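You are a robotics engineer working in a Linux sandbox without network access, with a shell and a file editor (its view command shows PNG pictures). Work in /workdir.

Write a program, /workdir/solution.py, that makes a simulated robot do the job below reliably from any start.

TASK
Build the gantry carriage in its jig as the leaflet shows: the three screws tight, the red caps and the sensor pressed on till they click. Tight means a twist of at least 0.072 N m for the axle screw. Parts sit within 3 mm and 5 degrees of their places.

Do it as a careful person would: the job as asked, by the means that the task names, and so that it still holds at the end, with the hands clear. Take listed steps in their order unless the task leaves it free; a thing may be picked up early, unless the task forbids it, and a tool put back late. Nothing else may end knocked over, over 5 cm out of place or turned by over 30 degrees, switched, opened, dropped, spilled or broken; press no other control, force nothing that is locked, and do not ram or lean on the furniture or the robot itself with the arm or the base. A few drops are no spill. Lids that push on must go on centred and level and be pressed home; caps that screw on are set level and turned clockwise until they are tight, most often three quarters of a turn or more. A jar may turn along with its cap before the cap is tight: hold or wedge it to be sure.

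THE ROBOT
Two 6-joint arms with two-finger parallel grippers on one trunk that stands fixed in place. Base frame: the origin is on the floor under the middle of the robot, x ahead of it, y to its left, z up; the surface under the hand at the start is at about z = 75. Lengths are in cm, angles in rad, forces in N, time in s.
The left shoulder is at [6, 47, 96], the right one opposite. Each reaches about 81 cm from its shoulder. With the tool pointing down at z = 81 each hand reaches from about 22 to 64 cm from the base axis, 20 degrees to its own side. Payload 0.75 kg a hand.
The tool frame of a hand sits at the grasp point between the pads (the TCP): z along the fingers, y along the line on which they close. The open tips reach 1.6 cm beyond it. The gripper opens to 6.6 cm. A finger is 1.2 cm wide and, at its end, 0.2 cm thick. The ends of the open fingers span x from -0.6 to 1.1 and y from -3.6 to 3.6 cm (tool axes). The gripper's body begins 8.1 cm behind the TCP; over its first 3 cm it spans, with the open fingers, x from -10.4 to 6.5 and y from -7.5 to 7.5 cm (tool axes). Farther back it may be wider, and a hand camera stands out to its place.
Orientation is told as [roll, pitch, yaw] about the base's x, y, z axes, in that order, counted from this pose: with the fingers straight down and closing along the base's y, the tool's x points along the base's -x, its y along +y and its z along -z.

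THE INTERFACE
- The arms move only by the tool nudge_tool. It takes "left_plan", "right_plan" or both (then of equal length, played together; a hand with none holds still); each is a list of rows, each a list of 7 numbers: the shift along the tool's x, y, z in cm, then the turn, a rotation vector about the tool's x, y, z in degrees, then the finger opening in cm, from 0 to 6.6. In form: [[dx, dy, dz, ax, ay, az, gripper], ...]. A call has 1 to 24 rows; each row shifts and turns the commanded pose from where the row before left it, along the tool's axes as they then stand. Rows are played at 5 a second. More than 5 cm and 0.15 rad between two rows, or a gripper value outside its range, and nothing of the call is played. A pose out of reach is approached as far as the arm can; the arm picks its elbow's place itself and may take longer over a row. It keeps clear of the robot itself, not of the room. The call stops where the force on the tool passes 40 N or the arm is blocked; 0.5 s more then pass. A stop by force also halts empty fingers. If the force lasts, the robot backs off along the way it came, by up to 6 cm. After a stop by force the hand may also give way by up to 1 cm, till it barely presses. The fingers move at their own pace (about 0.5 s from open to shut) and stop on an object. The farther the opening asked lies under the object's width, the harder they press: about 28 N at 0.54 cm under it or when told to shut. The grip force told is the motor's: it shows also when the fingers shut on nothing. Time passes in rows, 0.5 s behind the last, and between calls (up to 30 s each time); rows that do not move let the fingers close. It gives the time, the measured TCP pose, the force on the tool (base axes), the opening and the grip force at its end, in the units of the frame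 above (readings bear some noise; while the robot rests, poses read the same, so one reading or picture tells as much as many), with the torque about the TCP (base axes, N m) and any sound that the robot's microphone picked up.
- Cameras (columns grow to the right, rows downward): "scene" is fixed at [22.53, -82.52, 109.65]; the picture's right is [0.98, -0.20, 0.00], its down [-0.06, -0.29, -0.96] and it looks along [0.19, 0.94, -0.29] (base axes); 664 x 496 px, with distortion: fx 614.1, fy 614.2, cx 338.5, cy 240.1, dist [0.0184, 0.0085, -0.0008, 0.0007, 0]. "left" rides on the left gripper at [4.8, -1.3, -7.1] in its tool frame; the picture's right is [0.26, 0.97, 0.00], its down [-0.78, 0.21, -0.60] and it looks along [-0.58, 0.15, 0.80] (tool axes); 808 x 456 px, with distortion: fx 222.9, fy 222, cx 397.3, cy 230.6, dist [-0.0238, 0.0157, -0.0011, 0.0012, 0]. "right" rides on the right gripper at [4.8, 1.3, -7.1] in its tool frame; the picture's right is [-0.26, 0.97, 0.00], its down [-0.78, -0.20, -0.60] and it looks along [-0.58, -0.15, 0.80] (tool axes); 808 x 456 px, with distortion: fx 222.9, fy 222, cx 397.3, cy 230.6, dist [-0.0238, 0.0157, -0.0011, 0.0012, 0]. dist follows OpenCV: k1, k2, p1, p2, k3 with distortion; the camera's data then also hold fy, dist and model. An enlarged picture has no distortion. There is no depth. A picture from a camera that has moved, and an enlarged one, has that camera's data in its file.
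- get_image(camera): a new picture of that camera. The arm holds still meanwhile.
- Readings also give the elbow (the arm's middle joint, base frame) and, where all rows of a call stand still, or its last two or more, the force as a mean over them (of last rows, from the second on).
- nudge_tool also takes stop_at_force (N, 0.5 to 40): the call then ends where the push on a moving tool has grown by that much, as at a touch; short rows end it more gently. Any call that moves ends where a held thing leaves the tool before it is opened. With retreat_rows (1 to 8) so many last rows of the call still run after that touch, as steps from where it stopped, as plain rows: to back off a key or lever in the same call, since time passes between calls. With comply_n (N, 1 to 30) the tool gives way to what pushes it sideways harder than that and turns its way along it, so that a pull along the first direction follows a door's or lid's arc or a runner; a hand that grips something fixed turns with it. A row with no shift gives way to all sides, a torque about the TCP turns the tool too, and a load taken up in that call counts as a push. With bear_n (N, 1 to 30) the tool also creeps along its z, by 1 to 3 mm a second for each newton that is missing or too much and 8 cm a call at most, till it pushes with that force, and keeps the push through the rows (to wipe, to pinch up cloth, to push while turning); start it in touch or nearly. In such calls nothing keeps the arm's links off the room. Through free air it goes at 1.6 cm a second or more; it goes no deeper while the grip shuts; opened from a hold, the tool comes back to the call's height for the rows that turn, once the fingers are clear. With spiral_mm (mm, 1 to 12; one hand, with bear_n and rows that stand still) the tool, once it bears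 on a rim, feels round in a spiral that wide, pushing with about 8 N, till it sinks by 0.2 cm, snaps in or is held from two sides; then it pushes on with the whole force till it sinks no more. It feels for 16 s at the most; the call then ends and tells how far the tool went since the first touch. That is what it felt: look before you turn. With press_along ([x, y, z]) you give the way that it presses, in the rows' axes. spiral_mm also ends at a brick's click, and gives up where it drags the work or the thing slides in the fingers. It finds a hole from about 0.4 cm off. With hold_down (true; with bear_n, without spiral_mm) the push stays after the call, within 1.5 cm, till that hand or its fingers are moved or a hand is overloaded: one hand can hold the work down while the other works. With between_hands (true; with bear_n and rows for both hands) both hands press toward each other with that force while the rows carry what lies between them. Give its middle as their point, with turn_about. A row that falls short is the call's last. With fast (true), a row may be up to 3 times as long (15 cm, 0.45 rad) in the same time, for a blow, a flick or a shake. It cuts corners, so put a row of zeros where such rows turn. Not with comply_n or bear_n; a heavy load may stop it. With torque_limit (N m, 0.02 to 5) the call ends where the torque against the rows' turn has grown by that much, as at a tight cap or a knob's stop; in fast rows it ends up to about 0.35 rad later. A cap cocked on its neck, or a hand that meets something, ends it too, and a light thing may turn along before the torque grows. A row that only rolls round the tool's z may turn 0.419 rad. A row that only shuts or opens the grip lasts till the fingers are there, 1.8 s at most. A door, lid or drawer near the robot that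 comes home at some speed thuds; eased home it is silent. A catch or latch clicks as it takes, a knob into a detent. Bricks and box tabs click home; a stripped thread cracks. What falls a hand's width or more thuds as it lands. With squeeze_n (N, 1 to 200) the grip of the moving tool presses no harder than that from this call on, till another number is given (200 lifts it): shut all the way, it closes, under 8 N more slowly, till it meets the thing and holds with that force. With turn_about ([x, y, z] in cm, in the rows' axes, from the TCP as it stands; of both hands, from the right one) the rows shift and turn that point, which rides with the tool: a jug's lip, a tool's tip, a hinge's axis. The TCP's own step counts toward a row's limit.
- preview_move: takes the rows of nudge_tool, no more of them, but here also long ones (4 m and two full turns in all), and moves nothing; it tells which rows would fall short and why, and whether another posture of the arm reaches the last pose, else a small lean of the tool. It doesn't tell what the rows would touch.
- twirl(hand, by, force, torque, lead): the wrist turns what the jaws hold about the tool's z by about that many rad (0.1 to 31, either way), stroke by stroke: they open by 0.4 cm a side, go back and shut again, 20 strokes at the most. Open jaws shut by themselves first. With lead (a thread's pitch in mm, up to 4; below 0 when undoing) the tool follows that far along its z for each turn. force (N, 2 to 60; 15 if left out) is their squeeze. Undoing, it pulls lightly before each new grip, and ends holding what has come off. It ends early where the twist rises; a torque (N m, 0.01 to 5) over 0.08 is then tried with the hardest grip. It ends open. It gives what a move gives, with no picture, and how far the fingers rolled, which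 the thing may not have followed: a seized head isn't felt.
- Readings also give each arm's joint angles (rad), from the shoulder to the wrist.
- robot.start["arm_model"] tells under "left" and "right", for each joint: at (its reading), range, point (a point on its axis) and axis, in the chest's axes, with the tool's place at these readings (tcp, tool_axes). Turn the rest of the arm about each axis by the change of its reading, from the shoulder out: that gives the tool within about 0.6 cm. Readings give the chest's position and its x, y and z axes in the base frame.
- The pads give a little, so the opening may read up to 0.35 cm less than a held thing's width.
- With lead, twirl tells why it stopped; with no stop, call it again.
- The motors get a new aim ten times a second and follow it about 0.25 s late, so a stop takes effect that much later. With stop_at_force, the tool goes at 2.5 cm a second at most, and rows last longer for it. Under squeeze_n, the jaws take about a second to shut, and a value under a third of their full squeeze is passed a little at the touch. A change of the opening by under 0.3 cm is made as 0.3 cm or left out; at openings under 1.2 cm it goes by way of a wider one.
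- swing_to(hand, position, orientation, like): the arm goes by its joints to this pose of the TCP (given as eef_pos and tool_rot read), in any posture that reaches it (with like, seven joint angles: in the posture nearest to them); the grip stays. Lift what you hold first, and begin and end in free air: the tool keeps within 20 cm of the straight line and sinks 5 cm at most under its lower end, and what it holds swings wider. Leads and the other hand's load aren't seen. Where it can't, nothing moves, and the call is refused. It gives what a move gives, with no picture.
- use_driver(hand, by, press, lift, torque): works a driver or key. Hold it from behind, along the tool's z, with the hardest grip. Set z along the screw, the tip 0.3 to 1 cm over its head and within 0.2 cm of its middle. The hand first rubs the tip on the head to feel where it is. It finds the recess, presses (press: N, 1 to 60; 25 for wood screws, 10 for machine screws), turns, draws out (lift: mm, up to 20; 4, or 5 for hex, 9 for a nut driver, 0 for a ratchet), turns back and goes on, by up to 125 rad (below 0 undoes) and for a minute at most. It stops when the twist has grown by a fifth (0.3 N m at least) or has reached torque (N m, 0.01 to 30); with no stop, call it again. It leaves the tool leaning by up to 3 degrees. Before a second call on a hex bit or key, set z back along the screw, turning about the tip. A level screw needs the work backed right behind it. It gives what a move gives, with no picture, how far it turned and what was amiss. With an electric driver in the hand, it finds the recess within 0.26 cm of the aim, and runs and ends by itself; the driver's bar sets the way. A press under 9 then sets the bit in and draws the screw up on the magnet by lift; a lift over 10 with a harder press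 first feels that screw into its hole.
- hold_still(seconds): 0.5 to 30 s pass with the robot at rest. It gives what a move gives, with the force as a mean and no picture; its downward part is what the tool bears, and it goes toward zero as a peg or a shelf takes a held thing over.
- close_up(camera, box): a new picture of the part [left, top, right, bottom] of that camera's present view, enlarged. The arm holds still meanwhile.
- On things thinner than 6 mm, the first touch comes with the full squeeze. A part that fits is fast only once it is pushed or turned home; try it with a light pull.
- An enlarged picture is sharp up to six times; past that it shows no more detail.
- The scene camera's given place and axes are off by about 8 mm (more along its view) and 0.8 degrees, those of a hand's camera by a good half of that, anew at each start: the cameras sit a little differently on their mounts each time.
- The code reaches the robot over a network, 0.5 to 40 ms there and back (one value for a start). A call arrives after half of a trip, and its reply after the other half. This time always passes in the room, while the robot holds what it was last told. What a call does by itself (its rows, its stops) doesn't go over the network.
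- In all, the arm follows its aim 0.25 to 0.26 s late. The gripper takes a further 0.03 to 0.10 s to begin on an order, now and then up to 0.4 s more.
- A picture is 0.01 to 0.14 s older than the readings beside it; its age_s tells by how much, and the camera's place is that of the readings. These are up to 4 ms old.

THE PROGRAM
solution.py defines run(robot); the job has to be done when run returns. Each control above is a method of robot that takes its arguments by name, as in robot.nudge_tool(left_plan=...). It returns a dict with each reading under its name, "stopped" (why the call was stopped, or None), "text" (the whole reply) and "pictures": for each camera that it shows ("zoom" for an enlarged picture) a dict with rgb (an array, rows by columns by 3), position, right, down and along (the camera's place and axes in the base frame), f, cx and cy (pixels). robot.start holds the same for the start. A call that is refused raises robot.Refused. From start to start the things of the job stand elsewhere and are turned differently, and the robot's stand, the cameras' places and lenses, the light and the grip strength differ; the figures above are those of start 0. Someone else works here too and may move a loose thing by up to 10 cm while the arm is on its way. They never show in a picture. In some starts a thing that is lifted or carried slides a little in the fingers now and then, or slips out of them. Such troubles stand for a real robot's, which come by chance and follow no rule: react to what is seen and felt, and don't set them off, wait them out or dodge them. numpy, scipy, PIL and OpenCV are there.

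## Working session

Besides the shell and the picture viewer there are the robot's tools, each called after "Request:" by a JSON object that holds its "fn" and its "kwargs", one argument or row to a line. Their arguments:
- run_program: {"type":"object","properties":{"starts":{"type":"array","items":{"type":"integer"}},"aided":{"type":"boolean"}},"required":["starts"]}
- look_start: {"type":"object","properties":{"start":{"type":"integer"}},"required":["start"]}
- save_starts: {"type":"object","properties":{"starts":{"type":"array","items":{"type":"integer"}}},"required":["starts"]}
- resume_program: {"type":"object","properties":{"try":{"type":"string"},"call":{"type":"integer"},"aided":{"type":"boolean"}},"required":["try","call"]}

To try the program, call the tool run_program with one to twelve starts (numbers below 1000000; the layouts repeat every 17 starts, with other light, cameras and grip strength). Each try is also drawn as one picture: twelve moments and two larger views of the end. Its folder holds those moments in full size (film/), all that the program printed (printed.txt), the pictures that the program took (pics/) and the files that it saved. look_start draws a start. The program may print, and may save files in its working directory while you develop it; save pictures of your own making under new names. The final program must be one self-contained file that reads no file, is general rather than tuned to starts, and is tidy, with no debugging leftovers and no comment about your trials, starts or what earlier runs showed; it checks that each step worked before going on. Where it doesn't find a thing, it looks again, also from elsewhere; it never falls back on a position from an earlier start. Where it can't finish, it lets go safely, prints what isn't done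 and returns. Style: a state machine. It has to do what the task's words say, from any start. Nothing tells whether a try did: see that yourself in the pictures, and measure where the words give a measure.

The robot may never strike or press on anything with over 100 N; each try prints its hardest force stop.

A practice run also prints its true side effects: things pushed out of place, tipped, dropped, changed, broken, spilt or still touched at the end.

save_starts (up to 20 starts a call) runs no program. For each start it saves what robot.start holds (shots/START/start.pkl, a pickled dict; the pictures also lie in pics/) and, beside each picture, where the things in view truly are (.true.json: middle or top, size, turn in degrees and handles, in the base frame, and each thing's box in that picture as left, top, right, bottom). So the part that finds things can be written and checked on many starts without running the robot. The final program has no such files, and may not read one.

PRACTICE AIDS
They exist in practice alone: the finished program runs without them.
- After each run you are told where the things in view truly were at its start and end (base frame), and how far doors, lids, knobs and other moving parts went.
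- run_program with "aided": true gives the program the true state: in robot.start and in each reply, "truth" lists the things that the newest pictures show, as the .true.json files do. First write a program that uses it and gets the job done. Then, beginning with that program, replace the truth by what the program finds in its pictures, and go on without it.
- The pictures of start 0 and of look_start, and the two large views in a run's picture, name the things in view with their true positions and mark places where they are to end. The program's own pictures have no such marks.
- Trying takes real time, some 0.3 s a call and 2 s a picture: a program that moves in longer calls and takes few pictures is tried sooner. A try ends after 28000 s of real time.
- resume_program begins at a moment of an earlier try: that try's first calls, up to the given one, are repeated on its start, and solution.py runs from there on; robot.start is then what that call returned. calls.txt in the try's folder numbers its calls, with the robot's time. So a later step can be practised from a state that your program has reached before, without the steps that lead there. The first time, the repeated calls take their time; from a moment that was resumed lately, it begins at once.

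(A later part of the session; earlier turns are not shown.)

```bash
cd /workdir/dev; cat src/80* src/85* src/90*
```

```text
# ----------------------------------------------------------------------------------------- survey

SURVEY_HEIGHT = BENCH_TOP + 26
WORK_MIDDLE = np.array([42.0, 0.0, BENCH_TOP])
# A view is given by the swing of the lean away from the arm's line, that lean and the hand's spin, in degrees.
JIG_VIEWS = ((0, 20, 0), (30, 25, -70), (-30, 25, 70), (0, 35, 150))
BENCH_VIEWS = (((34, 38), (0, 0, 0)), ((58, 38), (0, 20, 0)), ((40, 26), (0, 10, 60)), ((30, 10), (0, 15, 0)),
               ((46, 6), (0, 20, 0)), ((58, 8), (0, 30, 0)), ((56, 22), (0, 30, -60)))


def overlooking(hand, point, height, view):
    """A posture at this height of the tool, with the point in the camera's free view."""
    swing, lean, spin = deg(view)
    attitude = pointing(heading(point - hand.arm.shoulder) + hand.side * swing, lean) @ turn(2, hand.side * spin)
    sight, eye = apply(attitude, [-0.12, 0, 1]), origin(attitude @ hand.mount())
    return hand.arm.solve(moved_to(attitude, point - eye - sight * (point[2] - height - eye[2]) / sight[2]))


def parked(hand):
    return hand.arm.solve(shift([29, 45 * hand.side, SURVEY_HEIGHT + 2]) @ pointing(0))


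def glide(hand, posture):
    """Goes to a posture above everything on the bench and comes to rest; tells whether it is in reach."""
    if not np.isfinite(hand.arm.strain(posture)):
        return False
    hand.follow([posture])
    hand.rest()
    return True


def sight_fingers(hand, calibration):
    hand.set_fingers(4.0)
    picture = hand.zoom(apply(hand.pose, fingers(4.0, 2.5).points))
    match = picture.best_match(fingers(hand.opening), picture.tool @ shift(np.outer((-0.8, -0.4, 0, 0.4, 0.8), UP)),
                               spread(0.7, 0.4), slide=70, reach=20)
    if match.score > 0.85:
        calibration.add(picture, match, of_jig=False)


def calibrate(hands):
    """Calibrates both hands and returns the jig's pose."""
    calibration = Calibration(hands)
    for hand in hands:
        hand.anchor(max(SURVEY_HEIGHT + 1 - origin(hand.pose)[2], 0))
        glide(hand, parked(hand))
    for hand in hands:
        for place, view in BENCH_VIEWS:
            sight_fingers(hand, calibration)
            if calibration.count(hand, of_jig=False):
                break
            glide(hand, overlooking(hand, np.r_[place[0], place[1] * hand.side, BENCH_TOP], SURVEY_HEIGHT, view))
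        hand.grip = 0.0
        for attempt, view in enumerate(2 * JIG_VIEWS):
            middle = WORK_MIDDLE + [0, 4 * attempt * hand.side, 0] if calibration.jig is None else origin(calibration.jig)
            if glide(hand, overlooking(hand, middle, SURVEY_HEIGHT, view)):
                picture = hand.look() if calibration.jig is None else hand.zoom(middle + lathe([(13, 0), (13, 4)]))
                if match := spot_jig(picture, BENCH_TOP):
                    calibration.add(picture, match)
            if calibration.count(hand, of_jig=True) >= len(JIG_VIEWS):
                break
        glide(hand, parked(hand))
        if calibration.count(hand, of_jig=True) < 2 or not calibration.count(hand, of_jig=False):
            raise Trouble(f'the {hand.name} hand could not be calibrated on the jig')
    calibration.solve()
    return calibration


def survey(hands, bench, offset=(0, 0)):
    for hand in hands:
        hand.grip = 0.0
        for place, view in BENCH_VIEWS:
            point = np.r_[np.add(place, offset) * (1, hand.side), bench.level]
            if glide(hand, overlooking(hand, point, SURVEY_HEIGHT, view)):
                bench.scan(hand)
        glide(hand, parked(hand))


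# ---------------------------------------------------------------------------------------- leaflet

@dataclass
class Step:
    """A part to be put on the jig or on the plate, or a screw that is to be turned in there."""
    name: str
    kind: Kind
    place: np.ndarray
    lead_in: float = 0.0  # how far above its place the part engages
    on_plate: bool = False
    gap: float = None  # how far from its seat a screw is to be left; 0 for tight


def leaflet():
    posts = list(zip(('rear left', 'rear right', 'front'), POSTS))
    pins = list(zip(('left', 'right'), PINS))
    spacers = (ROUND_SPACER, ROUND_SPACER, HEX_SPACER)
    for layer, kinds, z in (('lower ', spacers, 1.4), ('', (WHEEL,) * 3, 2.4), ('upper ', spacers, 3.5)):
        for (name, post), kind in zip(posts, kinds):
            yield Step(f'{layer}{kind.name} on the {name} post', kind, shift([*post, z]) @ turn(2, deg(30)), POST_TOP - z)
    yield Step(PLATE.name, PLATE, shift(POST_TOP * UP))
    # The screws are only started at first, so that the plate can still settle on the next.
    for name, post in posts:
        yield Step(f'{SCREW.name} in the {name} post', SCREW, shift([*post, 0]), PLATE_TOP, True)
        yield Step(f'starting the {name} screw', SCREW, shift([*post, 0]), on_plate=True, gap=0.35)
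    for name, post in posts[::-1]:
        yield Step(f'tightening the {name} screw', SCREW, shift([*post, 0]), on_plate=True, gap=0.0)
    for name, pin in pins:
        yield Step(f'{IDLER.name} on the {name} pin', IDLER, shift([*pin, PIN_FOOT]), PIN_TOP - PIN_FOOT, True)
    yield Step(SENSOR.name, SENSOR, shift([*STUD, PLATE_TOP]), STUD_TOP - PLATE_TOP, True)
    for name, pin in pins:
        yield Step(f'{CAP.name} on the {name} pin', CAP, shift([*pin, 2.2]), PIN_TOP - 2.2, True)


# ---------------------------------------------------------------------------------- state machine

class State(Enum):
    PREPARE = auto()
    NEXT_STEP = auto()
    SEARCH = auto()
    PLAN = auto()
    APPROACH = auto()
    PICK = auto()
    SET_DOWN = auto()
    FIT = auto()
    INSPECT = auto()
    TAKE_STANCE = auto()
    RUN_DOWN = auto()
    TIGHTEN = auto()
    STEP_DONE = auto()
    FINISH = auto()
    DONE = auto()


class Assembly:
    """Each state has a method of its name, which does its work, checks it and returns the next state."""

    def __init__(self, robot):
        self.hands = [Hand(robot, 'left'), Hand(robot, 'right')]
        self.steps = list(leaflet())
        self.state = State.PREPARE
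        self.bench = self.step = self.move = self.hand = self.part = self.in_hand = None
        self.searches = 0

    def advance(self):
        self.state = getattr(self, self.state.name.lower())()

    @property
    def support(self):
        """The shape and pose of what the present step's part goes onto."""
        if self.step.on_plate:
            return PLATE_SHAPE, next(part.pose for part in self.bench.parts if part.kind is PLATE)
        return JIG, self.bench.jig

    def travel(self, hand, posture):
        """Takes a hand to a posture, with the other one out of its way."""
        for other in self.hands:
            if other is not hand and abs(other.posture - parked(other)).max() > 0.1:
                self.go(other, parked(other))
        self.go(hand, posture)

    def go(self, hand, posture):
        held = self.part if self.in_hand is not None and hand is self.hand else None
        surface = gripper_cloud(hand, max(hand.grip, hand.opening))
        if held:
            points = held.kind.shape.points
            surface = np.vstack([surface, cloud(apply(self.in_hand, points[::1 + len(points) // 60]), 0.3, 0.3)])
        relief = Relief(self.bench, held)
        if not np.isfinite(posture).all() or relief.room(hand, posture[None], surface) < -0.3:
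            raise Trouble(f'the {hand.name} hand cannot get there')
        way, stride = relief.route(hand, posture, surface)
        print('      way', origin(hand.arm.pose(way)).round().tolist(), stride)  # DEV
        hand.follow(way, stride=stride)
        hand.rest()

    def sight_support(self):
        """Where the support is as seen from here."""
        picture = self.hand.look()
        shape, pose = self.support
        if self.in_hand is not None:
            self.part.pose = self.hand.pose @ self.in_hand
        options = dict(sigma=spread(0.5, 0.6), screens=self.bench.screens(picture, shape), reach=6)
        match = picture.match(shape, pose, slide=12, **options)
        if match.score < 0.8:
            guesses = [match.pose, *shift(np.vstack([circle(0.35, 0, corners=6), circle(0.7, 0, corners=8)])) @ pose]
            match = picture.best_match(shape, guesses, **options)
        print('    support %.2f' % match.score, 10 * origin(invert(pose) @ match.pose), np.degrees(to_twist(invert(pose) @ match.pose)[:3]))  # DEV
        if match.score < 0.6:
            raise Trouble('the carriage cannot be made out')
        return match.pose

    def sight_held(self, fresh=False):
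        """Measures how the part sits between the fingers. An earlier measure stands unless the part has slid."""
        hand, kind = self.hand, self.part.kind
        picture = hand.zoom(apply(hand.pose @ self.in_hand, kind.middle + 1.6 * (kind.shape.points - kind.middle)))
        pivot, scale = picture.tool @ shift(apply(self.in_hand @ self.move.grasp.pose, TIP)), picture.focal[0] / 10
        options = dict(screens=picture.screens(0.08), pivot=pivot, reach=int(0.07 * scale) + 3)
        crosswise = np.cross(self.in_hand[:3, 2], [0, 1, 0])
        sways, offsets = ((0, -10, 10), (0, -0.1, 0.1)) if kind is SCREW else ((0,), (0,))
        guesses = [pivot @ from_twist(np.r_[deg(sway * crosswise + [0, pitch, 0]), offset, 0, 0]) @ invert(pivot)
                   @ picture.tool @ self.in_hand for pitch in (0, -10, 10) for sway in sways for offset in offsets]
        play = 6 if kind is SCREW else 1
        match = max((picture.best_match(kind.close_shape, guesses[::every], spread((play, 6, play), (0.2, 0.04, 0.08)),
                                        slide=int(slide * scale), **options) for slide, every in ((0, 1), (0.35, len(offsets)))),
                    key=lambda match: match.score)
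        print('    held %.2f' % match.score, 10 * (origin(invert(picture.tool) @ match.pose) - origin(self.in_hand)), np.degrees(to_twist(invert(picture.tool) @ match.pose @ invert(self.in_hand))[:3]))  # DEV
        if not fresh:
            unmoved = picture.match(kind.close_shape, guesses[0], spread(0.1, 0.005), **options)
            print('    unmoved %.2f' % unmoved.score)  # DEV
            if unmoved.score > max(match.score - 0.12, 0.45):
                return
        if match.score < 0.5:
            raise Trouble(f'the {kind.name} does not sit between the fingers')
        self.in_hand = invert(picture.tool) @ match.pose

    def let_go(self):
        self.part.pose = self.hand.pose @ self.in_hand
        self.hand.set_fingers(self.move.grasp.width + GAP)
        self.in_hand = None

    def prepare(self):
        self.bench = Bench(calibrate(self.hands).jig)
        survey(self.hands, self.bench)
        print('parts', [len(self.bench.loose(kind)) for kind in KINDS])  # DEV
        return State.NEXT_STEP

    def next_step(self):
        if not self.steps:
            return State.FINISH
        self.step, self.searches = self.steps[0], 0
        return State.PLAN if self.step.gap is None else State.TAKE_STANCE

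    def search(self):
        self.searches += 1
        if self.searches > 2:
            return State.FINISH
        for hand in self.hands:
            self.travel(hand, parked(hand))
        survey(self.hands, self.bench, 4 * np.array([np.cos(2.4 * self.searches), np.sin(2.4 * self.searches)]))
        return State.PLAN

    def plan(self):
        seat = self.support[1] @ self.step.place
        for relays in (False, True):
            moves = [plan_move(self.hands, Relief(self.bench, part), part, seat, self.step.lead_in, relays)
                     for part in self.bench.loose(self.step.kind)]
            self.move = min(moves, key=lambda move: move.cost, default=None)
            if moves and self.move.cost < (np.inf if relays else RELAY_COST + 2):
                self.hand, self.part = self.move.hand, self.move.part
                print('    move', self.hand.name, self.move.final, '%.1f' % self.move.cost, origin(self.move.source), origin(self.move.target), 'tilts', [round(np.degrees(angle_between((p @ self.move.grasp.pose)[:3, 2], -UP))) for p in (self.move.source, self.move.target)])  # DEV
                return State.APPROACH
        return State.SEARCH

    def sight_part(self):
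        """Looks closely at the part to be picked; tells whether it lies as the move assumes."""
        part, kind = self.part, self.part.kind
        picture = self.hand.zoom(part.middle + lathe([(kind.radius + 0.8, z) for z in (-0.8, 0.8)]))
        match = self.bench.locate(picture, kind, [part.pose], 1.0)
        print('    located %.2f' % match.score, 10 * (origin(match.pose) - origin(part.pose)))  # DEV
        if len(kind.tips) > 1 and match.score < 0.9:
            place = np.r_[apply(match.pose, kind.middle)[:2], self.bench.level]
            other = self.bench.locate(picture, kind, kind.guesses(place, 0), 0.5)
            if other.score > match.score + 0.04 and angle_between(other.pose[:3, 2], part.pose[:3, 2]) > deg(20):
                print('    lies otherwise %.2f %.2f' % (other.score, match.score))  # DEV
                part.pose = other.pose
                return False
        if match.score < 0.55:
            self.bench.parts.remove(part)
            self.bench.scan(self.hand)
            return False
        self.move.source, part.pose = match.pose @ invert(part.pose) @ self.move.source, match.pose
        return True

    def approach(self):
        hand, move = self.hand, self.move
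        hand.grip = move.grasp.width + GAP
        self.travel(hand, hand.arm.solve(lifted(move.source @ move.grasp.pose, HOVER)))
        self.bench.scan(hand)
        return State.PICK if self.part in self.bench.parts and self.sight_part() else State.PLAN

    def pick(self):
        hand, move = self.hand, self.move
        hand.settle(lifted(move.source @ move.grasp.pose, 1.3), across=0.2, height=0.3)
        if self.part.kind is SCREW:
            hand.rest()
            if not self.sight_part():
                return State.PLAN
        tool = move.source @ move.grasp.pose
        hand.step_towards(lifted(tool, 0.5))
        if self.part.kind is SCREW:
            # It lies so low that the fingertips have to graze the mat.
            spare = apply(tool, fingers(0, 0.3).points)[:, 2].min() - apply(move.source, SCREW_SHAPE.points)[:, 2].min()
            hand.settle(lifted(tool, 0.3 - spare), across=0.12, height=0.25, tries=3)
            tool = lifted(tool, -spare)
            hand.step_towards(lifted(tool, -0.15), push=0)
        hand.settle(tool, across=0.15 if self.part.kind is SCREW else 0.1, height=0.1, tries=4, push=0)
        hand.set_fingers(0.0)
        print('    gripped', hand.opening, 10 * hand.miss(tool, TIP)[3:])  # DEV
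        if not -0.45 < hand.opening - move.grasp.width < 0.15:
            raise Trouble(f'the {self.part.kind.name} was not gripped')
        self.in_hand = invert(hand.pose) @ move.source
        self.in_hand = shift([0, -apply(self.in_hand, apply(move.grasp.pose, TIP))[1], 0]) @ self.in_hand
        hand.rise(HOVER)
        hand.rest()
        self.sight_held(fresh=True)
        return State.FIT if move.final else State.SET_DOWN

    def set_down(self):
        hand, target = self.hand, self.move.target
        self.travel(hand, hand.arm.solve(lifted(target @ invert(self.in_hand), HOVER)))
        self.sight_held()
        tool = target @ invert(self.in_hand)
        for rise in (1.5, 0.6, 0.2, -0.1):
            hand.step_towards(lifted(tool, rise), push=0)
        self.let_go()
        hand.rise(HOVER)
        return State.PLAN

    def sight_past_plate(self, tool):
        """Where the jig is, as seen from either side of it, for the plate in the hand hides it from above."""
        sightings = []
        for side in (-11, 11):
            try:
                self.travel(self.hand, self.hand.arm.solve(tool @ shift([0, side, 0])))
                sightings.append(to_twist(invert(self.bench.jig) @ self.sight_support()))
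            except Trouble:
                continue
        return self.bench.jig @ from_twist(np.mean(sightings or [np.zeros(6)], 0))

    def fit(self):
        hand, kind, lead_in = self.hand, self.part.kind, self.step.lead_in
        place = invert(self.support[1]) @ self.move.target
        hover = lifted(self.move.target @ invert(self.in_hand), lead_in + 1.5)
        support = self.sight_past_plate(hover) if kind is PLATE else None
        self.travel(hand, hand.arm.solve(hover))
        self.sight_held()
        for attempt in range(12):
            seat = (support if kind is PLATE else self.sight_support()) @ place
            aside = 0.05 * np.sqrt(max(attempt - 2, 0)) * np.array([np.cos(2.4 * attempt), np.sin(2.4 * attempt), 0])
            tool, point = seat @ invert(self.in_hand), origin(self.in_hand)
            hand.settle(lifted(shift(aside) @ tool, lead_in + 0.25), point, across=0.12, height=0.12, tries=3)
            depth = min(lead_in, 0.45)
            if hand.wobble_towards(lifted(shift(aside) @ tool, lead_in - 0.45), point, 0.1) < 0.45 - depth / 2:
                break
            hand.step_towards(lifted(tool, lead_in + 0.8), point, push=0)
            hand.rest()
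            self.sight_held()
        for radius in (0.05, 0.12, 0.2):
            if hand.wobble_towards(lifted(tool, -0.2), point, radius) < 0.4:
                break
        print('    attempts', attempt + 1, 'stays above', -10 * hand.miss(tool, point)[5])  # DEV
        if kind in (CAP, SENSOR):
            for push in (5, 10, 15, 20, 25, 30):
                hand.follow([hand.arm.solve(tool)], push)
                print('    push', push, 10 * hand.miss(tool, point)[3:], hand.force)  # DEV
            hand.follow([hand.posture], 0)
        self.let_go()
        hand.rise(lead_in + 1.5)
        return State.INSPECT

    def inspect(self):
        hand, part = self.hand, self.part
        hand.rest()
        part.pose = self.support[1] @ self.step.place
        seat = (self.bench.jig if part.kind is PLATE else self.sight_support()) @ self.step.place
        picture = hand.zoom(apply(seat, part.kind.middle + 1.5 * (part.kind.shape.points - part.kind.middle)))
        match = picture.match(part.kind.shape, seat, spread((1, 1, 5), (0.1, 0.1, 0.5)), picture.screens(), reach=14)
        print('    inspected %.2f' % match.score, 10 * origin(invert(seat) @ match.pose), np.degrees(to_twist(invert(seat) @ match.pose)[:3]))  # DEV
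        part.fitted = True
        if part.kind is PLATE:
            part.pose = self.bench.jig @ self.step.place
        self.steps.pop(0)
        return State.NEXT_STEP

    def sight_head(self, plate):
        """How far the screw has still to go down."""
        start = plate @ self.step.place
        picture = self.hand.zoom(apply(start, lathe([(1.0, 0.3), (1.0, 1.8)])))
        match = picture.best_match(SCREW_SHAPE, lifted(start, -np.linspace(0, SCREW_TRAVEL, 4)), spread(1, (0.08, 0.08, 0.2)),
                                   screens=picture.screens() + [(PLATE_SHAPE, plate, 0)], reach=8, slide=10)
        print('    head %.2f' % match.score, origin(invert(start) @ match.pose))  # DEV
        return SCREW_TRAVEL + origin(invert(start) @ match.pose)[2] if match.score > 0.6 else None

    def take_stance(self):
        hole = origin(self.step.place) + PLATE_TOP * UP
        self.part = min((part for part in self.bench.parts if part.fitted),
                        key=lambda part: norm(part.middle - apply(self.support[1], hole)))
        self.wrench = Wrench(self.hands, Relief(self.bench, self.part), apply(self.support[1], hole))
        hand = self.hand = self.wrench.hand
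        print('    stance', hand.name, len(self.wrench.attitudes), np.degrees(angle_between(self.wrench.attitudes[0, :3, 2], -UP)))  # DEV
        hand.grip = 2.6
        self.travel(hand, hand.arm.solve(self.wrench.overlook()))
        self.plate = self.sight_support()
        self.wrench.hole = apply(self.plate, hole)
        self.gap = self.sight_head(self.plate)
        if self.gap is None:
            raise Trouble('the screw is not in its hole')
        hand.grip = Wrench.OPENING
        hand.settle(self.wrench.overlook(1.3), Wrench.AXIS, across=0.15, height=0.2, tries=3)
        return State.RUN_DOWN

    def run_down(self):
        """Turns the screw in as far as the step asks, and sees that it sinks."""
        idle, lowest = 0.0, self.gap
        while idle < 4:
            turns = self.wrench.pinch_stroke(max(self.gap, 0)) / 2 / np.pi
            self.gap -= THREAD_PITCH * turns
            seen = self.sight_head(self.plate)
            self.gap = self.gap if seen is None else (self.gap + seen) / 2
            if self.gap < self.step.gap + 0.03:
                return State.TIGHTEN if self.step.gap == 0 else State.STEP_DONE
            idle, lowest = (0.0, self.gap) if self.gap < lowest - THREAD_PITCH else (idle + max(turns, 0.5), lowest)
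        raise Trouble('the screw does not go in')

    def tighten(self):
        """Gives the screw its last twist and measures it twice."""
        twists = []
        for push in (18, 20, 23, 25):
            twists.append(self.wrench.bearing_stroke(push))
            if twists[-1] < TIGHT / 2:
                return State.RUN_DOWN
            if len(twists) > 1 and np.mean(twists[-2:]) > 1.25 * TIGHT:
                return State.STEP_DONE
        raise Trouble('the screw does not get tight')

    def step_done(self):
        self.hand.rise(2.0)
        self.steps.pop(0)
        return State.NEXT_STEP

    def finish(self):
        for hand in self.hands:
            self.travel(hand, parked(hand))
        return State.DONE


def run(robot):
    assembly = Assembly(robot)
    while assembly.state is not State.DONE:
        assembly.advance()
```

```bash
cd /workdir/dev; cat src/75*; cat dbg.py 2>/dev/null; cat rs; cat build.py; cat ed.py; cat fix.py; cat bench.py; ls
```

```text
# --------------------------------------------------------------------------------- turning screws

TIGHT = 0.072  # N m
THREAD_PITCH, SCREW_TRAVEL, HEAD_HEIGHT = 0.08, 0.5, 0.5


class Wrench:
    """A hand that stands over a screw and turns it by rolling its wrist. Heights count from the top of the plate."""
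    OPENING, ROLL_STEP = 1.6, 0.1
    AXIS = np.array([0.15, 0.0, TIP[2]])  # where the screw's axis passes between the fingertips

    def __init__(self, hands, relief, hole):
        """Takes the most upright stance over the hole that leaves room for long strokes."""
        stances = []
        for hand, lean in itertools.product(hands, deg(np.arange(0, 25, 1.5))):
            if lean < deg(getattr(Wrench, 'least', 0)): continue  # DEV
            tool = moved_to(pointing(heading(hole - hand.arm.shoulder), lean), hole + 0.15 * UP) @ shift(-TIP[2] * UP)
            postures = np.tile(hand.arm.solve(tool), (55, 1))
            postures[:, 5] = hand.arm.sign * self.ROLL_STEP * np.arange(-27, 28)
            strain = hand.arm.strain(postures[27])
            if np.isfinite(strain + hand.arm.strain(hand.arm.solve(lifted(tool, 3.0)))):
                runs, count = ndimage.label(relief.room(hand, postures, gripper_cloud(hand, self.OPENING), -0.1) > -0.3)
                stances += [(strain + 25 * lean + 60 / run.sum(), hand, postures[run])
                            for run in (runs == k for k in range(1, count + 1)) if run.sum() > 9]
        if not stances:
            raise Trouble('no hand has room to turn the screw')
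        _, self.hand, postures = min(stances, key=lambda stance: stance[0])
        self.attitudes = moved_to(self.hand.arm.pose(postures), np.zeros(3))
        self.hole, self.drags = hole, []

    def tool(self, attitude, height, point=AXIS):
        return moved_to(attitude, self.hole + height * UP) @ shift(-point)

    def overlook(self, height=3.0):
        return self.tool(self.attitudes[len(self.attitudes) // 2], height)

    def wind_back(self, tool):
        """Rolls the free hand to where a stroke begins, and notes what its wrist's own friction takes."""
        angle = self.hand.arm.sign * (self.hand.arm.solve(tool)[5] - self.hand.posture[5])
        self.hand.spin(angle)
        if abs(angle) > 0.2:
            self.drags.append(np.sign(angle) * self.hand.twist)

    def longest_stroke(self, gap, most):
        """The first attitude, the angle and the height with which the fingertips hold the head and miss the plate."""
        lowest = apply(self.attitudes, fingers(0.8, 0.02).points - self.AXIS)[..., 2].min(1)
        highest = 0.4 * abs(self.attitudes[:, 2, 1])
        for count in range(min(len(lowest), 2 + int(most / self.ROLL_STEP)), 0, -1):
            low, high = (np.lib.stride_tricks.sliding_window_view(edge, count) for edge in (lowest, highest))
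            spans = high.max(1) - low.min(1) + 1e-4 * abs(np.arange(len(low)) - len(low) / 2)
            if spans.min() < gap + 0.2 or count <= 8:
                first = spans.argmin()
                return self.attitudes[first], self.ROLL_STEP * (count - 1), max(gap - 0.15, 0.1) - low[first].min()

    def pinch_stroke(self, gap):
        """Turns the head, which is still so far from its seat, between the fingertips. Returns the angle."""
        hand = self.hand
        attitude, angle, height = self.longest_stroke(gap, 2 + 2 * np.pi * gap / THREAD_PITCH)
        tool = self.tool(attitude, height)
        hand.grip = self.OPENING
        self.wind_back(tool)
        hand.settle(lifted(tool, max(-hand.miss(tool, self.AXIS)[5] - 0.5, 0)), self.AXIS, 0.25, 1.0, tries=2, push=0)
        hand.settle(tool, self.AXIS, across=0.15, height=0.08, push=0)
        hand.set_fingers(0.0)
        print('    pinch gap %.2f h %.2f' % (gap, height), 10 * hand.miss(tool, self.AXIS)[3:], hand.opening, '%.1f' % angle)  # DEV
        held = 0.6 < hand.opening < 1.0
        if held:
            hand.play([hand.bearing_aim(1.5)])
            held = hand.spin(angle)
        print('      twist %.2f' % hand.twist, 10 * hand.miss(tool, self.AXIS)[3:])  # DEV
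        hand.grip = self.OPENING
        hand.rest()
        if not held:
            hand.rise(1.0)
        return angle * held

    def bearing_stroke(self, push):
        """Bears on the seated head with the shut fingertips and turns them until they slip. Returns the twist."""
        hand, angles = self.hand, np.linspace(0.4, -0.4, 7)
        attitude = min(self.attitudes[4:-4], key=lambda attitude: abs(attitude[2, 0]))
        point = np.array([0.3, -np.clip(3 * attitude[2, 1], -0.13, 0.13), TIP[2]])
        tools = self.tool(turn(2, angles) @ attitude, HEAD_HEIGHT, point)
        hand.rise(max(hand.miss(tools[0], point)[5] + 0.6, 0.1))
        hand.grip = 0.0
        self.wind_back(tools[0])
        hand.settle(lifted(tools[0], 0.25), point, across=0.07, height=0.12)
        hand.step_towards(lifted(tools[0], -0.05), point, push=3)
        hand.follow(hand.arm.solve(tools[[0, *range(len(tools))]]), push)
        twist, miss = hand.twist - np.mean(self.drags), hand.miss(tools[-1], point)[3:]
        print('    bearing', push, 'twist %.3f drag %.3f' % (twist, np.mean(self.drags)), 10 * miss, hand.force)  # DEV
        hand.follow([hand.posture], push=0)
        hand.rise(0.6)
        on_head = abs(miss[2]) < 0.3 and norm(miss[:2]) < 0.6
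        return twist if on_head else 0.0


# development helpers (not part of the final program)
import sys,pickle,time,io,copy,traceback,zlib,builtins; sys.path.insert(0,'/workdir/dev')
import sol
from sol import *
np.set_printoptions(precision=2,suppress=True,linewidth=220)
LOG=[]; TEXT=[]; T0=time.time()
def log(*a):
    f=io.StringIO(); builtins.print(*a,file=f); TEXT.append(f.getvalue())
sol.print=log
_init=Picture.__init__
def init(self,hand,data):
    _init(self,hand,data)
    if data is not hand.lens:
        d=dict(data); d['rgb']=cv2.imencode('.png',d['rgb'],[cv2.IMWRITE_PNG_COMPRESSION,1])[1]
        self.index=len(LOG); LOG.append(dict(hand=hand.name,joints=hand.joints,opening=hand.opening,data=d,cal=hand.calibration,fits=[],time=hand.reply['time_s']))
        log('      pic #%d'%self.index)
Picture.__init__=init
NAMES={id(s):k.name for k in KINDS for s in (k.shape,k.close_shape)}; NAMES[id(JIG)]='jig'
def note(self,name,m):
    if hasattr(self,'index'): LOG[self.index]['fits'].append((name,m.pose,m.score))
    return m
_match=Picture.match; _ms=Picture.match_screw
Picture.match=lambda self,shape,*a,**k: note(self,NAMES.get(id(shape),'fingers'),_match(self,shape,*a,**k))
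Picture.match_screw=lambda self,*a,**k: note(self,'axle screw',_ms(self,*a,**k))
FR=[]; WALL=[]; TRUTH=[]; LIMIT=[900]
_learn=Friction.learn; _follow=Hand.follow
def follow(self,postures,push=None,stride=3.5):
    before=self.joints; aim0=self.aim; _follow(self,postures,push,stride)
    FR.append(dict(hand=self.name,before=before,aim0=aim0,after=self.joints,aim=self.aim,push=push,want=postures[-1]-self.correction(self.joints),prev=postures[-2]-self.correction(self.joints) if len(postures)>1 else before,load=self.arm.load(self.joints),time=self.reply['time_s'],force=self.force))
Hand.follow=follow
class Proxy:
    def __init__(s,robot,calls=0): s.robot=robot; s.calls=calls; s.start=robot.start; s.Refused=robot.Refused; s.time=0
    def __getattr__(s,name):
        def f(**k):
            if time.time()-T0>LIMIT[0]: raise RuntimeError('watchdog')
            s.calls+=1; t0=time.time(); r=getattr(s.robot,name)(**k); WALL.append((s.calls,name,r.get('time_s',s.time)-s.time,time.time()-t0)); s.time=r.get('time_s',s.time)
            if r.get('truth') and r.get('pictures'): t=r['truth']; TRUTH.append((len(LOG),s.calls,t['things'] if isinstance(t,dict) else t))
            if 'sound' in r['text'].lower() or 'click' in r['text'].lower() or r['stopped']: log('      !!',s.calls,r['stopped'],[l for l in r['text'].splitlines() if 'sound' in l.lower() or 'click' in l.lower()])
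            return r
        return f
class P(pickle.Pickler):
    def persistent_id(s,o):
        if isinstance(o,Proxy): return 'robot'
        if isinstance(o,Kind): return 'K'+o.name
        if isinstance(o,State): return 'S'+o.name
class U(pickle.Unpickler):
    def persistent_load(s,i): return s.proxy if i=='robot' else State[i[1:]] if i[0]=='S' else next(k for k in KINDS if k.name==i[1:])
def dump(A):
    for h in A.hands: h.reply={k:v for k,v in h.reply.items() if k!='pictures'}; h.lens['rgb']=np.zeros_like(h.lens['rgb'])
    c=A.bench.carving; cells=c.cells; c.cells=None
    f=io.BytesIO(); P(f).dump(A); c.cells=cells; return zlib.compress(f.getvalue(),1)
def load(run,call,proxy=None):
    u=U(io.BytesIO(zlib.decompress(pickle.load(open(f'/workdir/runs/{run}/marks.pkl','rb'))[call]))); u.proxy=proxy; A=u.load()
    A.bench.carving.cells=Carving(A.bench.level).cells
    S={x.name:x for x in leaflet()}; A.steps=list(S.values())[list(S).index(A.steps[0].name):] if A.steps else []; A.step=A.step and S[A.step.name]
    class R0: start=pickle.load(open(f'/workdir/runs/{run}/data.pkl','rb'))['start']
    F=Assembly(R0)
    if 'hand' not in vars(A) and A.move: A.hand,A.part=A.move.hand,A.move.part
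    for h in A.hands:
        if h.friction.state.shape!=Friction().state.shape: h.friction=Friction()
    for new,old in ((F,A),*zip(F.hands,A.hands)):
        for k,v in vars(new).items():
            if not hasattr(old,k): setattr(old,k,v)
    return A
def drive(robot,resume=None,until=lambda A:False,extra=None,pre=None):
    R=Proxy(robot,resume[-1] if resume else 0); marks={}; A=load(*resume[:2],R) if resume else Assembly(R)
    if resume and len(resume)>2:
        for h in A.hands: h.read(robot.start); h.aim=h.resting_aim()
    if resume:
        for h in A.hands: h.reply['time_s']=0
    if pre: pre(A)
    try:
        while A.state is not State.DONE and not until(A):
            if A.bench: marks[R.calls]=dump(A)
            log(A.state.name,'call',R.calls,'t',R.time,'w',round(time.time()-T0),A.step.name if A.step and A.state.name in('PLAN','TAKE_STANCE') else '')
            A.advance()
        if extra: marks[R.calls]=dump(A); log('EXTRA call',R.calls); extra(A)
    except Trouble as e: log('TROUBLE',e)
    except Exception: log(traceback.format_exc()[-500:])
    finally:
        open('log.txt','w').write(''.join(TEXT)); pickle.dump(marks,open('marks.pkl','wb')); pickle.dump(FR,open('fr.pkl','wb')); pickle.dump(WALL,open('wall.pkl','wb'))
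        start=dict(robot.start)
        if resume: start=pickle.load(open(f'/workdir/runs/{resume[0]}/data.pkl','rb'))['start']
        pickle.dump(dict(pics=LOG,start=start,truth=TRUTH,**(dict(parts=[(p.kind.name,p.pose) for p in A.bench.parts],jig=A.bench.jig,heights=A.bench.carving.heights()) if A.bench else dict(jig=None))),open('data.pkl','wb'))
        print('left',len(A.steps),A.state.name,'calls',R.calls,'cpu',round(time.process_time()),'wall',round(time.time()-T0),'|',TEXT[-1].strip()[-150:])
#!/bin/bash
# rs RUN CALL 'until-expression' 'statement run first'
cd /workdir; python3 dev/build.py
if [ "$1" = 0 ]; then R=None; else R="('$1',$2)"; fi
cat > solution.py <<EOT
import sys; sys.path.insert(0,'/workdir/dev')
from dbg import *
def pre(A): ${4:-pass}
def run(robot): drive(robot,$R,until=lambda A:${3:-False},pre=pre)
EOT
import glob,sys
s=''.join(open(f).read() for f in sorted(glob.glob('/workdir/dev/src/*.py'))).rstrip()+'\n'
open('/workdir/dev/sol.py','w').write(s)
if 'final' in sys.argv:
    open('/workdir/solution.py','w').write(''.join(l for l in s.splitlines(True) if not l.rstrip().endswith('# DEV')))
# tiny patch helper: ed('20', old, new)
import glob
def ed(n,old,new,count=1):
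    p=glob.glob(f'/workdir/dev/src/{n}*.py')[0]; s=open(p).read()
    assert old in s,('NOT FOUND',n,old[:70])
    open(p,'w').write(s.replace(old,new,count) if count else s.replace(old,new))
def cut(n,start,end,new):
    p=glob.glob(f'/workdir/dev/src/{n}*.py')[0]; s=open(p).read()
    a=s.index(start); b=s.index(end,a+1) if end else len(s)
    open(p,'w').write(s[:a]+new+s[b:])
FIX=[Shape([(slab(6.9,19,0,7,0,0,(12,-25)),'any'),(slab(3.7,3.9,12,22.4,0,0,(11.7,-20.75)),'any'),(slab(6.6,0.9,12,13,0,0,(11.7,-20.75)),'any'),(lathe([(1.3,10),(1.3,12)],(11.9,-20.8),12),'any'),(lathe([(1.4,10),(1.4,19.3)],(12,-29),12),'any')]),
Shape([(slab(3.2,12.5,0,1.7,0,0,(3,-20.5)),'any'),(slab(2,15.6,0,0.3,0,0,(3,-20.5)),'any')])]
# perception benchmark on survey runs
from off import *
import os
RUNS=[f'044_start{s}' for s in range(9)]+[f'045_start{s}' for s in range(9,17) if s!=11]
def truths(R):
    T={}
    for _,_,things in R.D['truth']:
        for t in things: T[(t['name'],tuple(np.round(t['centre'][:2])))]=t
    return list(T.values())
def compare(parts,T,verbose=True):
    out=[]; used=set()
    for t in T:
        if t['name'] not in KN: continue
        c=np.array(t['centre'])
        d=[(norm((apply(p,KN[n].middle)-c)[:2]),i) for i,(n,p) in enumerate(parts) if n==t['name']]
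        d,i=min(d,default=(99,0))
        if d>1: out.append(f"MISS {t['name']} {c[:2]}")
        else: used.add(i)
    for i,(n,p) in enumerate(parts):
        if i not in used:
            c=apply(p,KN[n].middle); near=min(T,key=lambda t:norm((np.array(t['centre'])-c)[:2]))
            out.append(f"FALSE {n} {c[:2].round(1)} near {near['name']} {norm((np.array(near['centre'])-c)[:2]):.1f}")
    return out
if __name__=='__main__':
  for run in sys.argv[1:] or RUNS:
    R=Run(run); T=truths(R); J=R.D['jig']
    d=[min(norm(apply(J,np.array([*p,5]))[:2]-[6,47*sd]) for sd in (1,-1)) for p in POSTS]
    print(run,len(T),'jig',origin(J)[:2].round(1),round(np.degrees(heading(J[:3,0]))),np.round(d,1),[ (t['centre'],t['tilt'],t['size']) for t in T if t['name']=='home sensor'])
    for l in compare(R.D['parts'],T): print('    ',l)
  print({t['name'] for t in T})
__pycache__
an1.py
an2.py
an3.py
an4.py
an5.py
an6.py
bench.py
build.py
calib0.py
dbg.py
ed.py
edge.py
fix.py
geo.py
geo2.py
geo3.py
geo4.py
geo5.py
geo6.py
kin.py
lg
mont.py
off.py
plotq.py
reb.py
rect.py
rs
sol.py
src
t1.py
t10.py
t11.py
t12.py
t13.py
t14.py
t15.py
t16.py
t17.py
t18.py
t19.py
t2.py
t20.py
t21.py
t22.py
t3.py
t4.py
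t5.py
t6.py
t7.py
t8.py
t9.py
topdown.py
u1.py
u2.py
u3.py
u4.py
u5.py
u6.py
u7.py
u8.py
why.py
x0.pkl
```

```bash
cd /workdir; ls start0/pics; cat dev/off.py dev/lg; cat dev/t7.py; cat dev/u6.py; df -h . | tail -1; du -sh runs
```

```text
000_left.json
000_left.png
000_right.json
000_right.png
000_scene.json
000_scene.png
# offline helpers: replay saved pictures
import sys,pickle,json,glob,time; sys.path.insert(0,'/workdir/dev')
from sol import *
np.set_printoptions(precision=2,suppress=True,linewidth=220)
KN={k.name:k for k in KINDS}
class Run:
    def __init__(s,run):
        s.D=pickle.load(open(f'/workdir/runs/{run}/data.pkl','rb')); s.start=s.D['start']; s.no=int(run.split('start')[1])
        s.H={n:Hand(s,n) for n in('left','right')}; s.L=s.D['pics']
    def pic(s,i,last=False):
        p=s.L[i]; h=s.H[p['hand']]; h.joints=p['joints']; h.opening=p['opening']
        h.calibration=[q for q in s.L if q['hand']==p['hand']][-1]['cal'] if last else p['cal']
        d=dict(p['data']); d['rgb']=cv2.imdecode(d['rgb'],1); return Picture(h,d)
    def show(s,i,gamma=1,best=True):
        p=s.pic(i); im=(255*(p.data['rgb']/255.)**gamma).astype('u1'); F={}
        for n,pose,sc in s.L[i]['fits']:
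            if n not in F or sc>F[n][1] or not best: F[n]=(pose,sc)
        for k,(n,(pose,sc)) in enumerate(F.items()):
            draw(p,JIG if n=='jig' else fingers(p.opening) if n=='fingers' else KN[n].close_shape,pose,im)
            cv2.putText(im,f'{n} {sc:.2f}',(5,50+25*k),0,.8,(255,255,0),2)
        cv2.putText(im,f'#{i} {p.hand.name} t={s.L[i]["time"]}',(5,22),0,.8,(255,255,0),2)
        return im
def truth(start):
    T={}
    for f in glob.glob(f'/workdir/shots/{start%17}/pics/*.true.json'):
        for t in json.load(open(f))['things']: T[tuple(t['centre'])]=t
    return list(T.values())
def mont(ims,f='/workdir/v/a.png',cols=3,w=None):
    ims=[np.clip(i,0,255).astype('u1') for i in ims]
    if w: ims=[cv2.resize(i,(w,int(w*ims[0].shape[0]/ims[0].shape[1])),interpolation=cv2.INTER_AREA) for i in ims]
    ims+=[ims[0]*0]*(-len(ims)%cols)
    cv2.imwrite(f,np.vstack([np.hstack(ims[k:k+cols]) for k in range(0,len(ims),cols)])[:,:,::-1])
def draw(p,shape,pose,im=None,col=(255,255,0),screens=()):
    im=p.data['rgb'].copy() if im is None else im
    for u in p.edge_points(shape,pose,screens)[1]: cv2.circle(im,(int(round(u[0])),int(round(u[1]))),1 if p.focal[0]>500 else 0,col,-1)
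    return im
if __name__=='__main__':
    # off.py RUN indices cols width gamma
    R=Run(sys.argv[1]); I=eval('np.r_[%s]'%sys.argv[2]); a=sys.argv[3:]+[3,600,1][len(sys.argv)-3:]
    mont([R.show(i%len(R.L),float(a[2])) for i in I],cols=int(a[0]),w=int(a[1]))
#!/bin/bash
# lg RUN [from-pattern] : the log without servo steps
sed -n "/${2:-.}/,\$p" /workdir/runs/$1/log.txt | grep -v "^      ${3:-step}" | awk '/^      pic/{p=$2;next} /^(      way|APPROACH|PICK|NEXT_STEP|INSPECT)/{next} {sub(/^ +/," ");gsub(/ +/," ");print $0 (p?" " p:"");p=""}' | cut -c1-150
# offline planning check on surveyed benches
from off import *
for run in sys.argv[1:]:
    R=Run(run); D=R.D; hands=list(R.H.values())
    B=Bench(D['jig']); B.parts=[Part(KN[n],p) for n,p in D['parts']]
    for i,p in enumerate(R.L):
        if 'dist' in p['data'] and np.any(p['data']['dist']) and p['cal'].any(): B.carving.add(R.pic(i))
    for p in B.parts: B.carving.explain(p.kind.shape,p.pose)
    for h in hands: h.calibration=np.zeros(18); h.joints=parked(h)
    print(run,len(B.parts)); plate=None
    for s in leaflet():
        t0=time.time(); seat=(B.jig@shift(4.4*UP) if s.on_plate else B.jig)@s.place
        if not B.loose(s.kind): print('  none',s.name); continue
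        for relay in (0,1):
            m=min((plan_move(hands,Relief(B,p),p,seat,s.lead_in,relay) for p in B.loose(s.kind)),key=lambda m:m.cost)
            if m.cost<RELAY_COST+2: break
        h=m.hand; a,b=m.source@m.grasp.pose,m.target@m.grasp.pose
        f=lambda T:'tilt %2.0f view %2.0f q6 %4.1f'%(np.degrees(angle_between(T[:3,2],-UP)),np.degrees(angle_between(apply(T,TIP)-origin(T@h.mount()),-UP)),h.arm.solve(T)[5])
        r=''
        if np.isfinite(m.cost):
          try:
            rel=Relief(B,m.part); c=gripper_cloud(h,m.grasp.width+GAP)
            for T in (shift(HOVER*UP)@a,shift((s.lead_in+1.5)*UP)@b):
                q=h.arm.solve(T); w=rel.route(h,q,c); h.joints=q; r+=' z%.0f'%(origin(h.arm.pose(w))[:2,2].min()-75)
          except Trouble as e: r+=str(e)
        print('  %-14s %-5s %d %5.1f'%(s.kind.name,h.name,m.final,m.cost),origin(m.source)[:2].round(),f(a),'|',f(b),r,'%.1fs'%(time.time()-t0))
        m.part.pose=seat; m.part.fitted=True
from bench import *
# how good are alignments, and what does a bundle gain
def wide(R): return [i for i,p in enumerate(R.L) if np.any(p['data'].get('dist',0)) and p['cal'].any()]
def jig_sightings(R):
    C=Calibration([R.H['left'],R.H['right']])
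    for i,p in enumerate(R.L):
        if p['cal'].any(): continue
        P=R.pic(i)
        if p['fits'] and p['fits'][0][0]=='fingers':
            m=P.best_match(fingers(P.opening), P.tool @ shift(np.outer((-0.8, -0.4, 0, 0.4, 0.8), UP)),spread(0.7, 0.4), slide=70, reach=20)
            if m.score>.85: C.add(P,m,False)
        elif m:=spot_jig(P,BENCH_TOP): C.add(P,m)
    return C
if __name__=='__main__':
  for run in sys.argv[1:]:
    R=Run(run); T=truths(R); t0=time.time(); n=0
    parts=[Part(KN[n],p) for n,p in R.D['parts'] if any(t['name']==n and norm((t['centre']-apply(p,KN[n].middle))[:2])<1.7 for t in T)]
    for i in wide(R):
        P=R.pic(i); out=''
        for p in parts:
            if P.contains(P.pixels(p.middle)) and angle_between(origin(P.camera)-p.middle,UP)<deg(55):
                s,a,b=P.slide_onto(p.kind.shape,p.pose,1.5); n+=1
                out+=' %s(%.1f %.1f|%.0f %.0f)'%(p.kind.name.split()[-1][:2],*s[:2],10*a,10*b)
        print(i,out)
    print((time.time()-t0)/n)
/dev/vda        252G  4.3G   77G   6% /
2.7G	runs
```

View /workdir/start0/pics/000_scene.png

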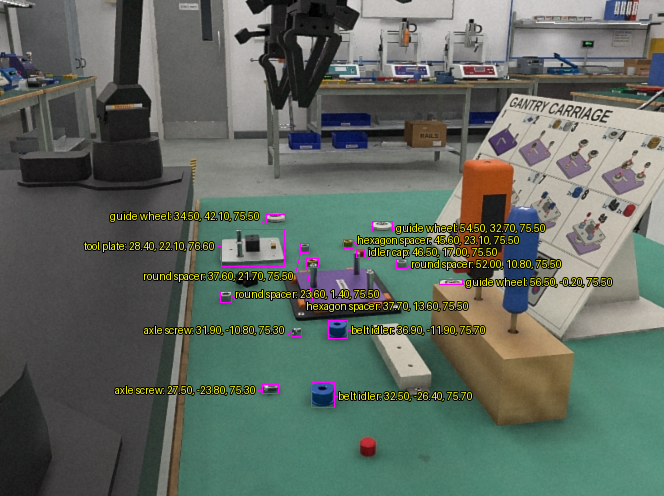

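```bash
cd /workdir; cat solution.py; tail -30 runs/048*/log.txt | cut -c1-200; ls runs | tail -8
```

```text
import sys; sys.path.insert(0,'/workdir/dev')
from dbg import *
def exp(A):
    LIMIT[0]=1800
    hole = A.step.place[:3, 3] + PLATE_TOP * UP
    A.part = min((part for part in A.bench.parts if part.fitted), key=lambda part: norm(part.middle - apply(A.support[1], hole)))
    plate=A.support[1]@shift([0.074,-0.083,-0.088]); hole=apply(plate,hole)
    h=A.hands[0]; h.grip=1.6; h.anchor()
    def T():
        for c in ('scene','left'):
            t=h.robot.get_image(camera=c)['truth']; t=t['things'] if isinstance(t,dict) else t
            for x in t:
                if x['name']=='axle screw' and x['centre'][2]>79:
                    assert x['centre'][2]<80.05,'lifted'
                    return x['yaw']
        return np.nan
    def att(lean,roll): return pointing(heading(hole-h.arm.shoulder),deg(lean))@turn(2,roll)
    def roll(n,a,P=None,**o):
        if P is not None: o['turn_about']=list(P)
        h.read(h.robot.nudge_tool(left_plan=n*[[0,0,0,0,0,np.degrees(a),h.grip]],**o)); return h.reply['stopped']
    def aim(f):
        torque=f@h.arm.jacobian(h.joints,apply(h.arm.pose(h.joints),TIP))[3:]/100
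        return h.joints+h.COMPLIANCE*torque-h.friction.offset(h.arm.load(h.joints),np.where(abs(torque)>0.3,np.sign(torque),0))
    def press(push,P,a,opening,k=0):
        g=moved_to(a,hole+0.48*UP)@shift(-P); h.rise(max(h.miss(g,P)[5]+1.0,0.1)); h.grip=opening
        h.follow([h.arm.solve(lifted(g,0.8))],0); h.settle(lifted(g,0.2),P,across=0.05,height=0.1,tries=8,push=0)
        h.step_towards(lifted(g,-0.05),P,push=2); h.play([aim(push*((1-k)*-UP+k*g[:3,2]))]); return g
    def off(): h.anchor(); h.anchor(0.9)
    def loosen(y):
        if y<57:
            P=np.array([0.1,0,1.65]); press(23,P,att(0,max(h.arm.sign*h.joints[5]*0.95,-2.3)),0.5); roll(3,-deg(66-y)/3); off()
    V=[('back',10.5,2.5,0.5,(0.1,0),None,0),('front6',10.5,-0.25,0.5,(0.6,0),1,0.5),('front2',10.5,-0.25,0.5,(0.2,0),None,1)]*2+[('back.7',10.5,2.5,0.65,(0.1,0),None,0.5),('front2.7',10.5,-0.25,0.65,(0.2,0),None,1),('side',10.5,1.3,0,(0.2,0),None,0)]
    V=sorted(V,key=lambda v:-v[2]); V=V[:3]+V[4:]+V[3:4]
    y0=79
    P=np.array([0.1,0,1.65]); press(15,P,att(0,2.3),0.5); roll(3,deg(20)/3); off()
    for name,lean,r,op,xy,ta,k in V:
        y0=T(); P=np.array([*xy,1.65]); g=press(23,P,att(lean,r),op,k); m0=h.miss(g,P)[3:]@h.pose[:3,:3]; q0=h.joints[5]
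        s=roll(13,0.04,P if ta else None,torque_limit=0.07); tw=h.twist; m1=h.miss(g,P)[3:]@h.pose[:3,:3]; dq=np.degrees(h.arm.sign*(h.joints[5]-q0)); w=h.opening; off(); y=T()
        log(name,w,'yaw',y0,y,'rolled %.0f'%dq,'twist %.2f'%tw,10*m0,10*m1,s and s[:40]); loosen(y)
def run(robot): drive(robot,('034_start0',556,609),until=lambda A:True,extra=exp)
      step [-1.6   2.   -3.75] [0.47 0.22 0.07] 0 [ 0.8 -0.5  2.2]
      step [ 1.   -1.7   2.18] [-0.26 -0.15 -0.22] 0 [ 7.5 -8.4 -0.5]
      step [ 1.32 -0.75  1.47] [-0.07 -0.21  0.12] 0 [-2.3  2.9 -3.4]
      step [ 0.52  0.39 -1.84] [ 0.06 -0.2   0.01] 0 [-3.3  4.1 -2. ]
      step [-0.48 -0.32  0.17] [ 0.01  0.17 -0.39] 0 [ 7.6 -8.2 -1.1]
      step [ 0.06  1.52 -1.96] [ 0.5  -0.03 -0.12] 2 [ 2.5 -3.6  1.9]
      step [-0.42  1.65 -3.96] [ 0.45  0.04 -0.09] 0 [ 1.5 -0.6  2.5]
      step [ 1.79 -1.24  2.56] [ 0.15 -0.11 -0.07] 0 [ 6.9 -7.1 -1.4]
      step [ 0.81 -1.4  -0.02] [-0.1  -0.08  0.02] 0 [-0.8  0.4 -2. ]
      step [-0.37 -0.21 -0.85] [0.26 0.17 0.04] 0 [ 0.8 -0.7 -1.2]
      step [ 0.23  1.4  -0.59] [ 0.65  0.05 -0.07] 2 [0.6 0.4 2.3]
      !! 808 stopped in row 11 (left hand): the torque grew by the amount asked; the commanded pose is now the measured one []
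front2.7 0.58 yaw 66.0 46.0 rolled 22 twist -0.06 [ 0.94  0.91 -0.34] [ 0.89  1.09 -0.28] stopped in row 11 (left hand): the torqu
      step [ 0.68  1.89 -2.48] [ 0.67 -0.29 -0.2 ] 0 [-2.4  3.   2. ]
      step [-0.09  0.28 -1.05] [ 0.29 -0.07  0.03] 0 [ 5.2 -6.2 -0.9]
      step [-0.21  0.16 -0.94] [ 0.22  0.01 -0.19] 0 [ 6.2 -5.8 -0.8]
      step [-0.5   0.4  -2.75] [ 0.34 -0.04 -0.08] 2 [ 3.6 -3.6  1.4]
      step [ 0.03  0.76 -0.17] [ 0.01 -0.25 -0.01] 0 [-3.8  4.8  2.1]
      step [ 0.31 -0.64  1.37] [-0.35 -0.51 -0.39] 0 [-1.1  2.8 -1.9]
      step [ 0.18  0.18 -1.72] [-0.34 -0.71 -0.26] 0 [-3.   4.4 -2.3]
      step [ 0.55 -0.01  0.17] [-0.31 -0.66 -0.09] 0 [ 4.6 -6.  -1.2]
      step [-0.03 -0.56  0.07] [-0.51 -0.33  0.13] 0 [-1.   0.7 -2.3]
      step [0.52 1.02 0.05] [-0.17 -0.54 -0.1 ] 0 [ 0.7 -1.2 -1.3]
      step [ 0.89 -2.18  0.22] [-0.93 -0.69 -0.25] 0 [-2.5  3.3 -1.9]
      step [ 1.16 -0.34 -0.22] [-0.44 -0.64  0.03] 0 [-2.   3.4 -1.7]
      step [ 0.47 -0.93  0.06] [-0.29 -0.41 -0.4 ] 2 [ 4.9 -4.9  3.1]
side 0.0 yaw 65.0 49.0 rolled 29 twist 0.18 [-1.06  0.83 -0.92] [-0.37  0.68 -0.84] None
      step [ 1.05  0.06 -0.12] [-0.3  -0.51 -0.07] 0 [-7.2  9.   0.7]
      step [ 0.17 -0.29 -0.81] [-0.46 -0.2   0.04] 0 [-5.   5.9 -2.2]
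      step [1.31 0.32 0.27] [-0.09 -0.42 -0.2 ] 2 [ 4.9 -5.8  1.3]
045_start13
045_start14
045_start15
045_start16
045_start9
046_start0
047_start0
048_start0
```

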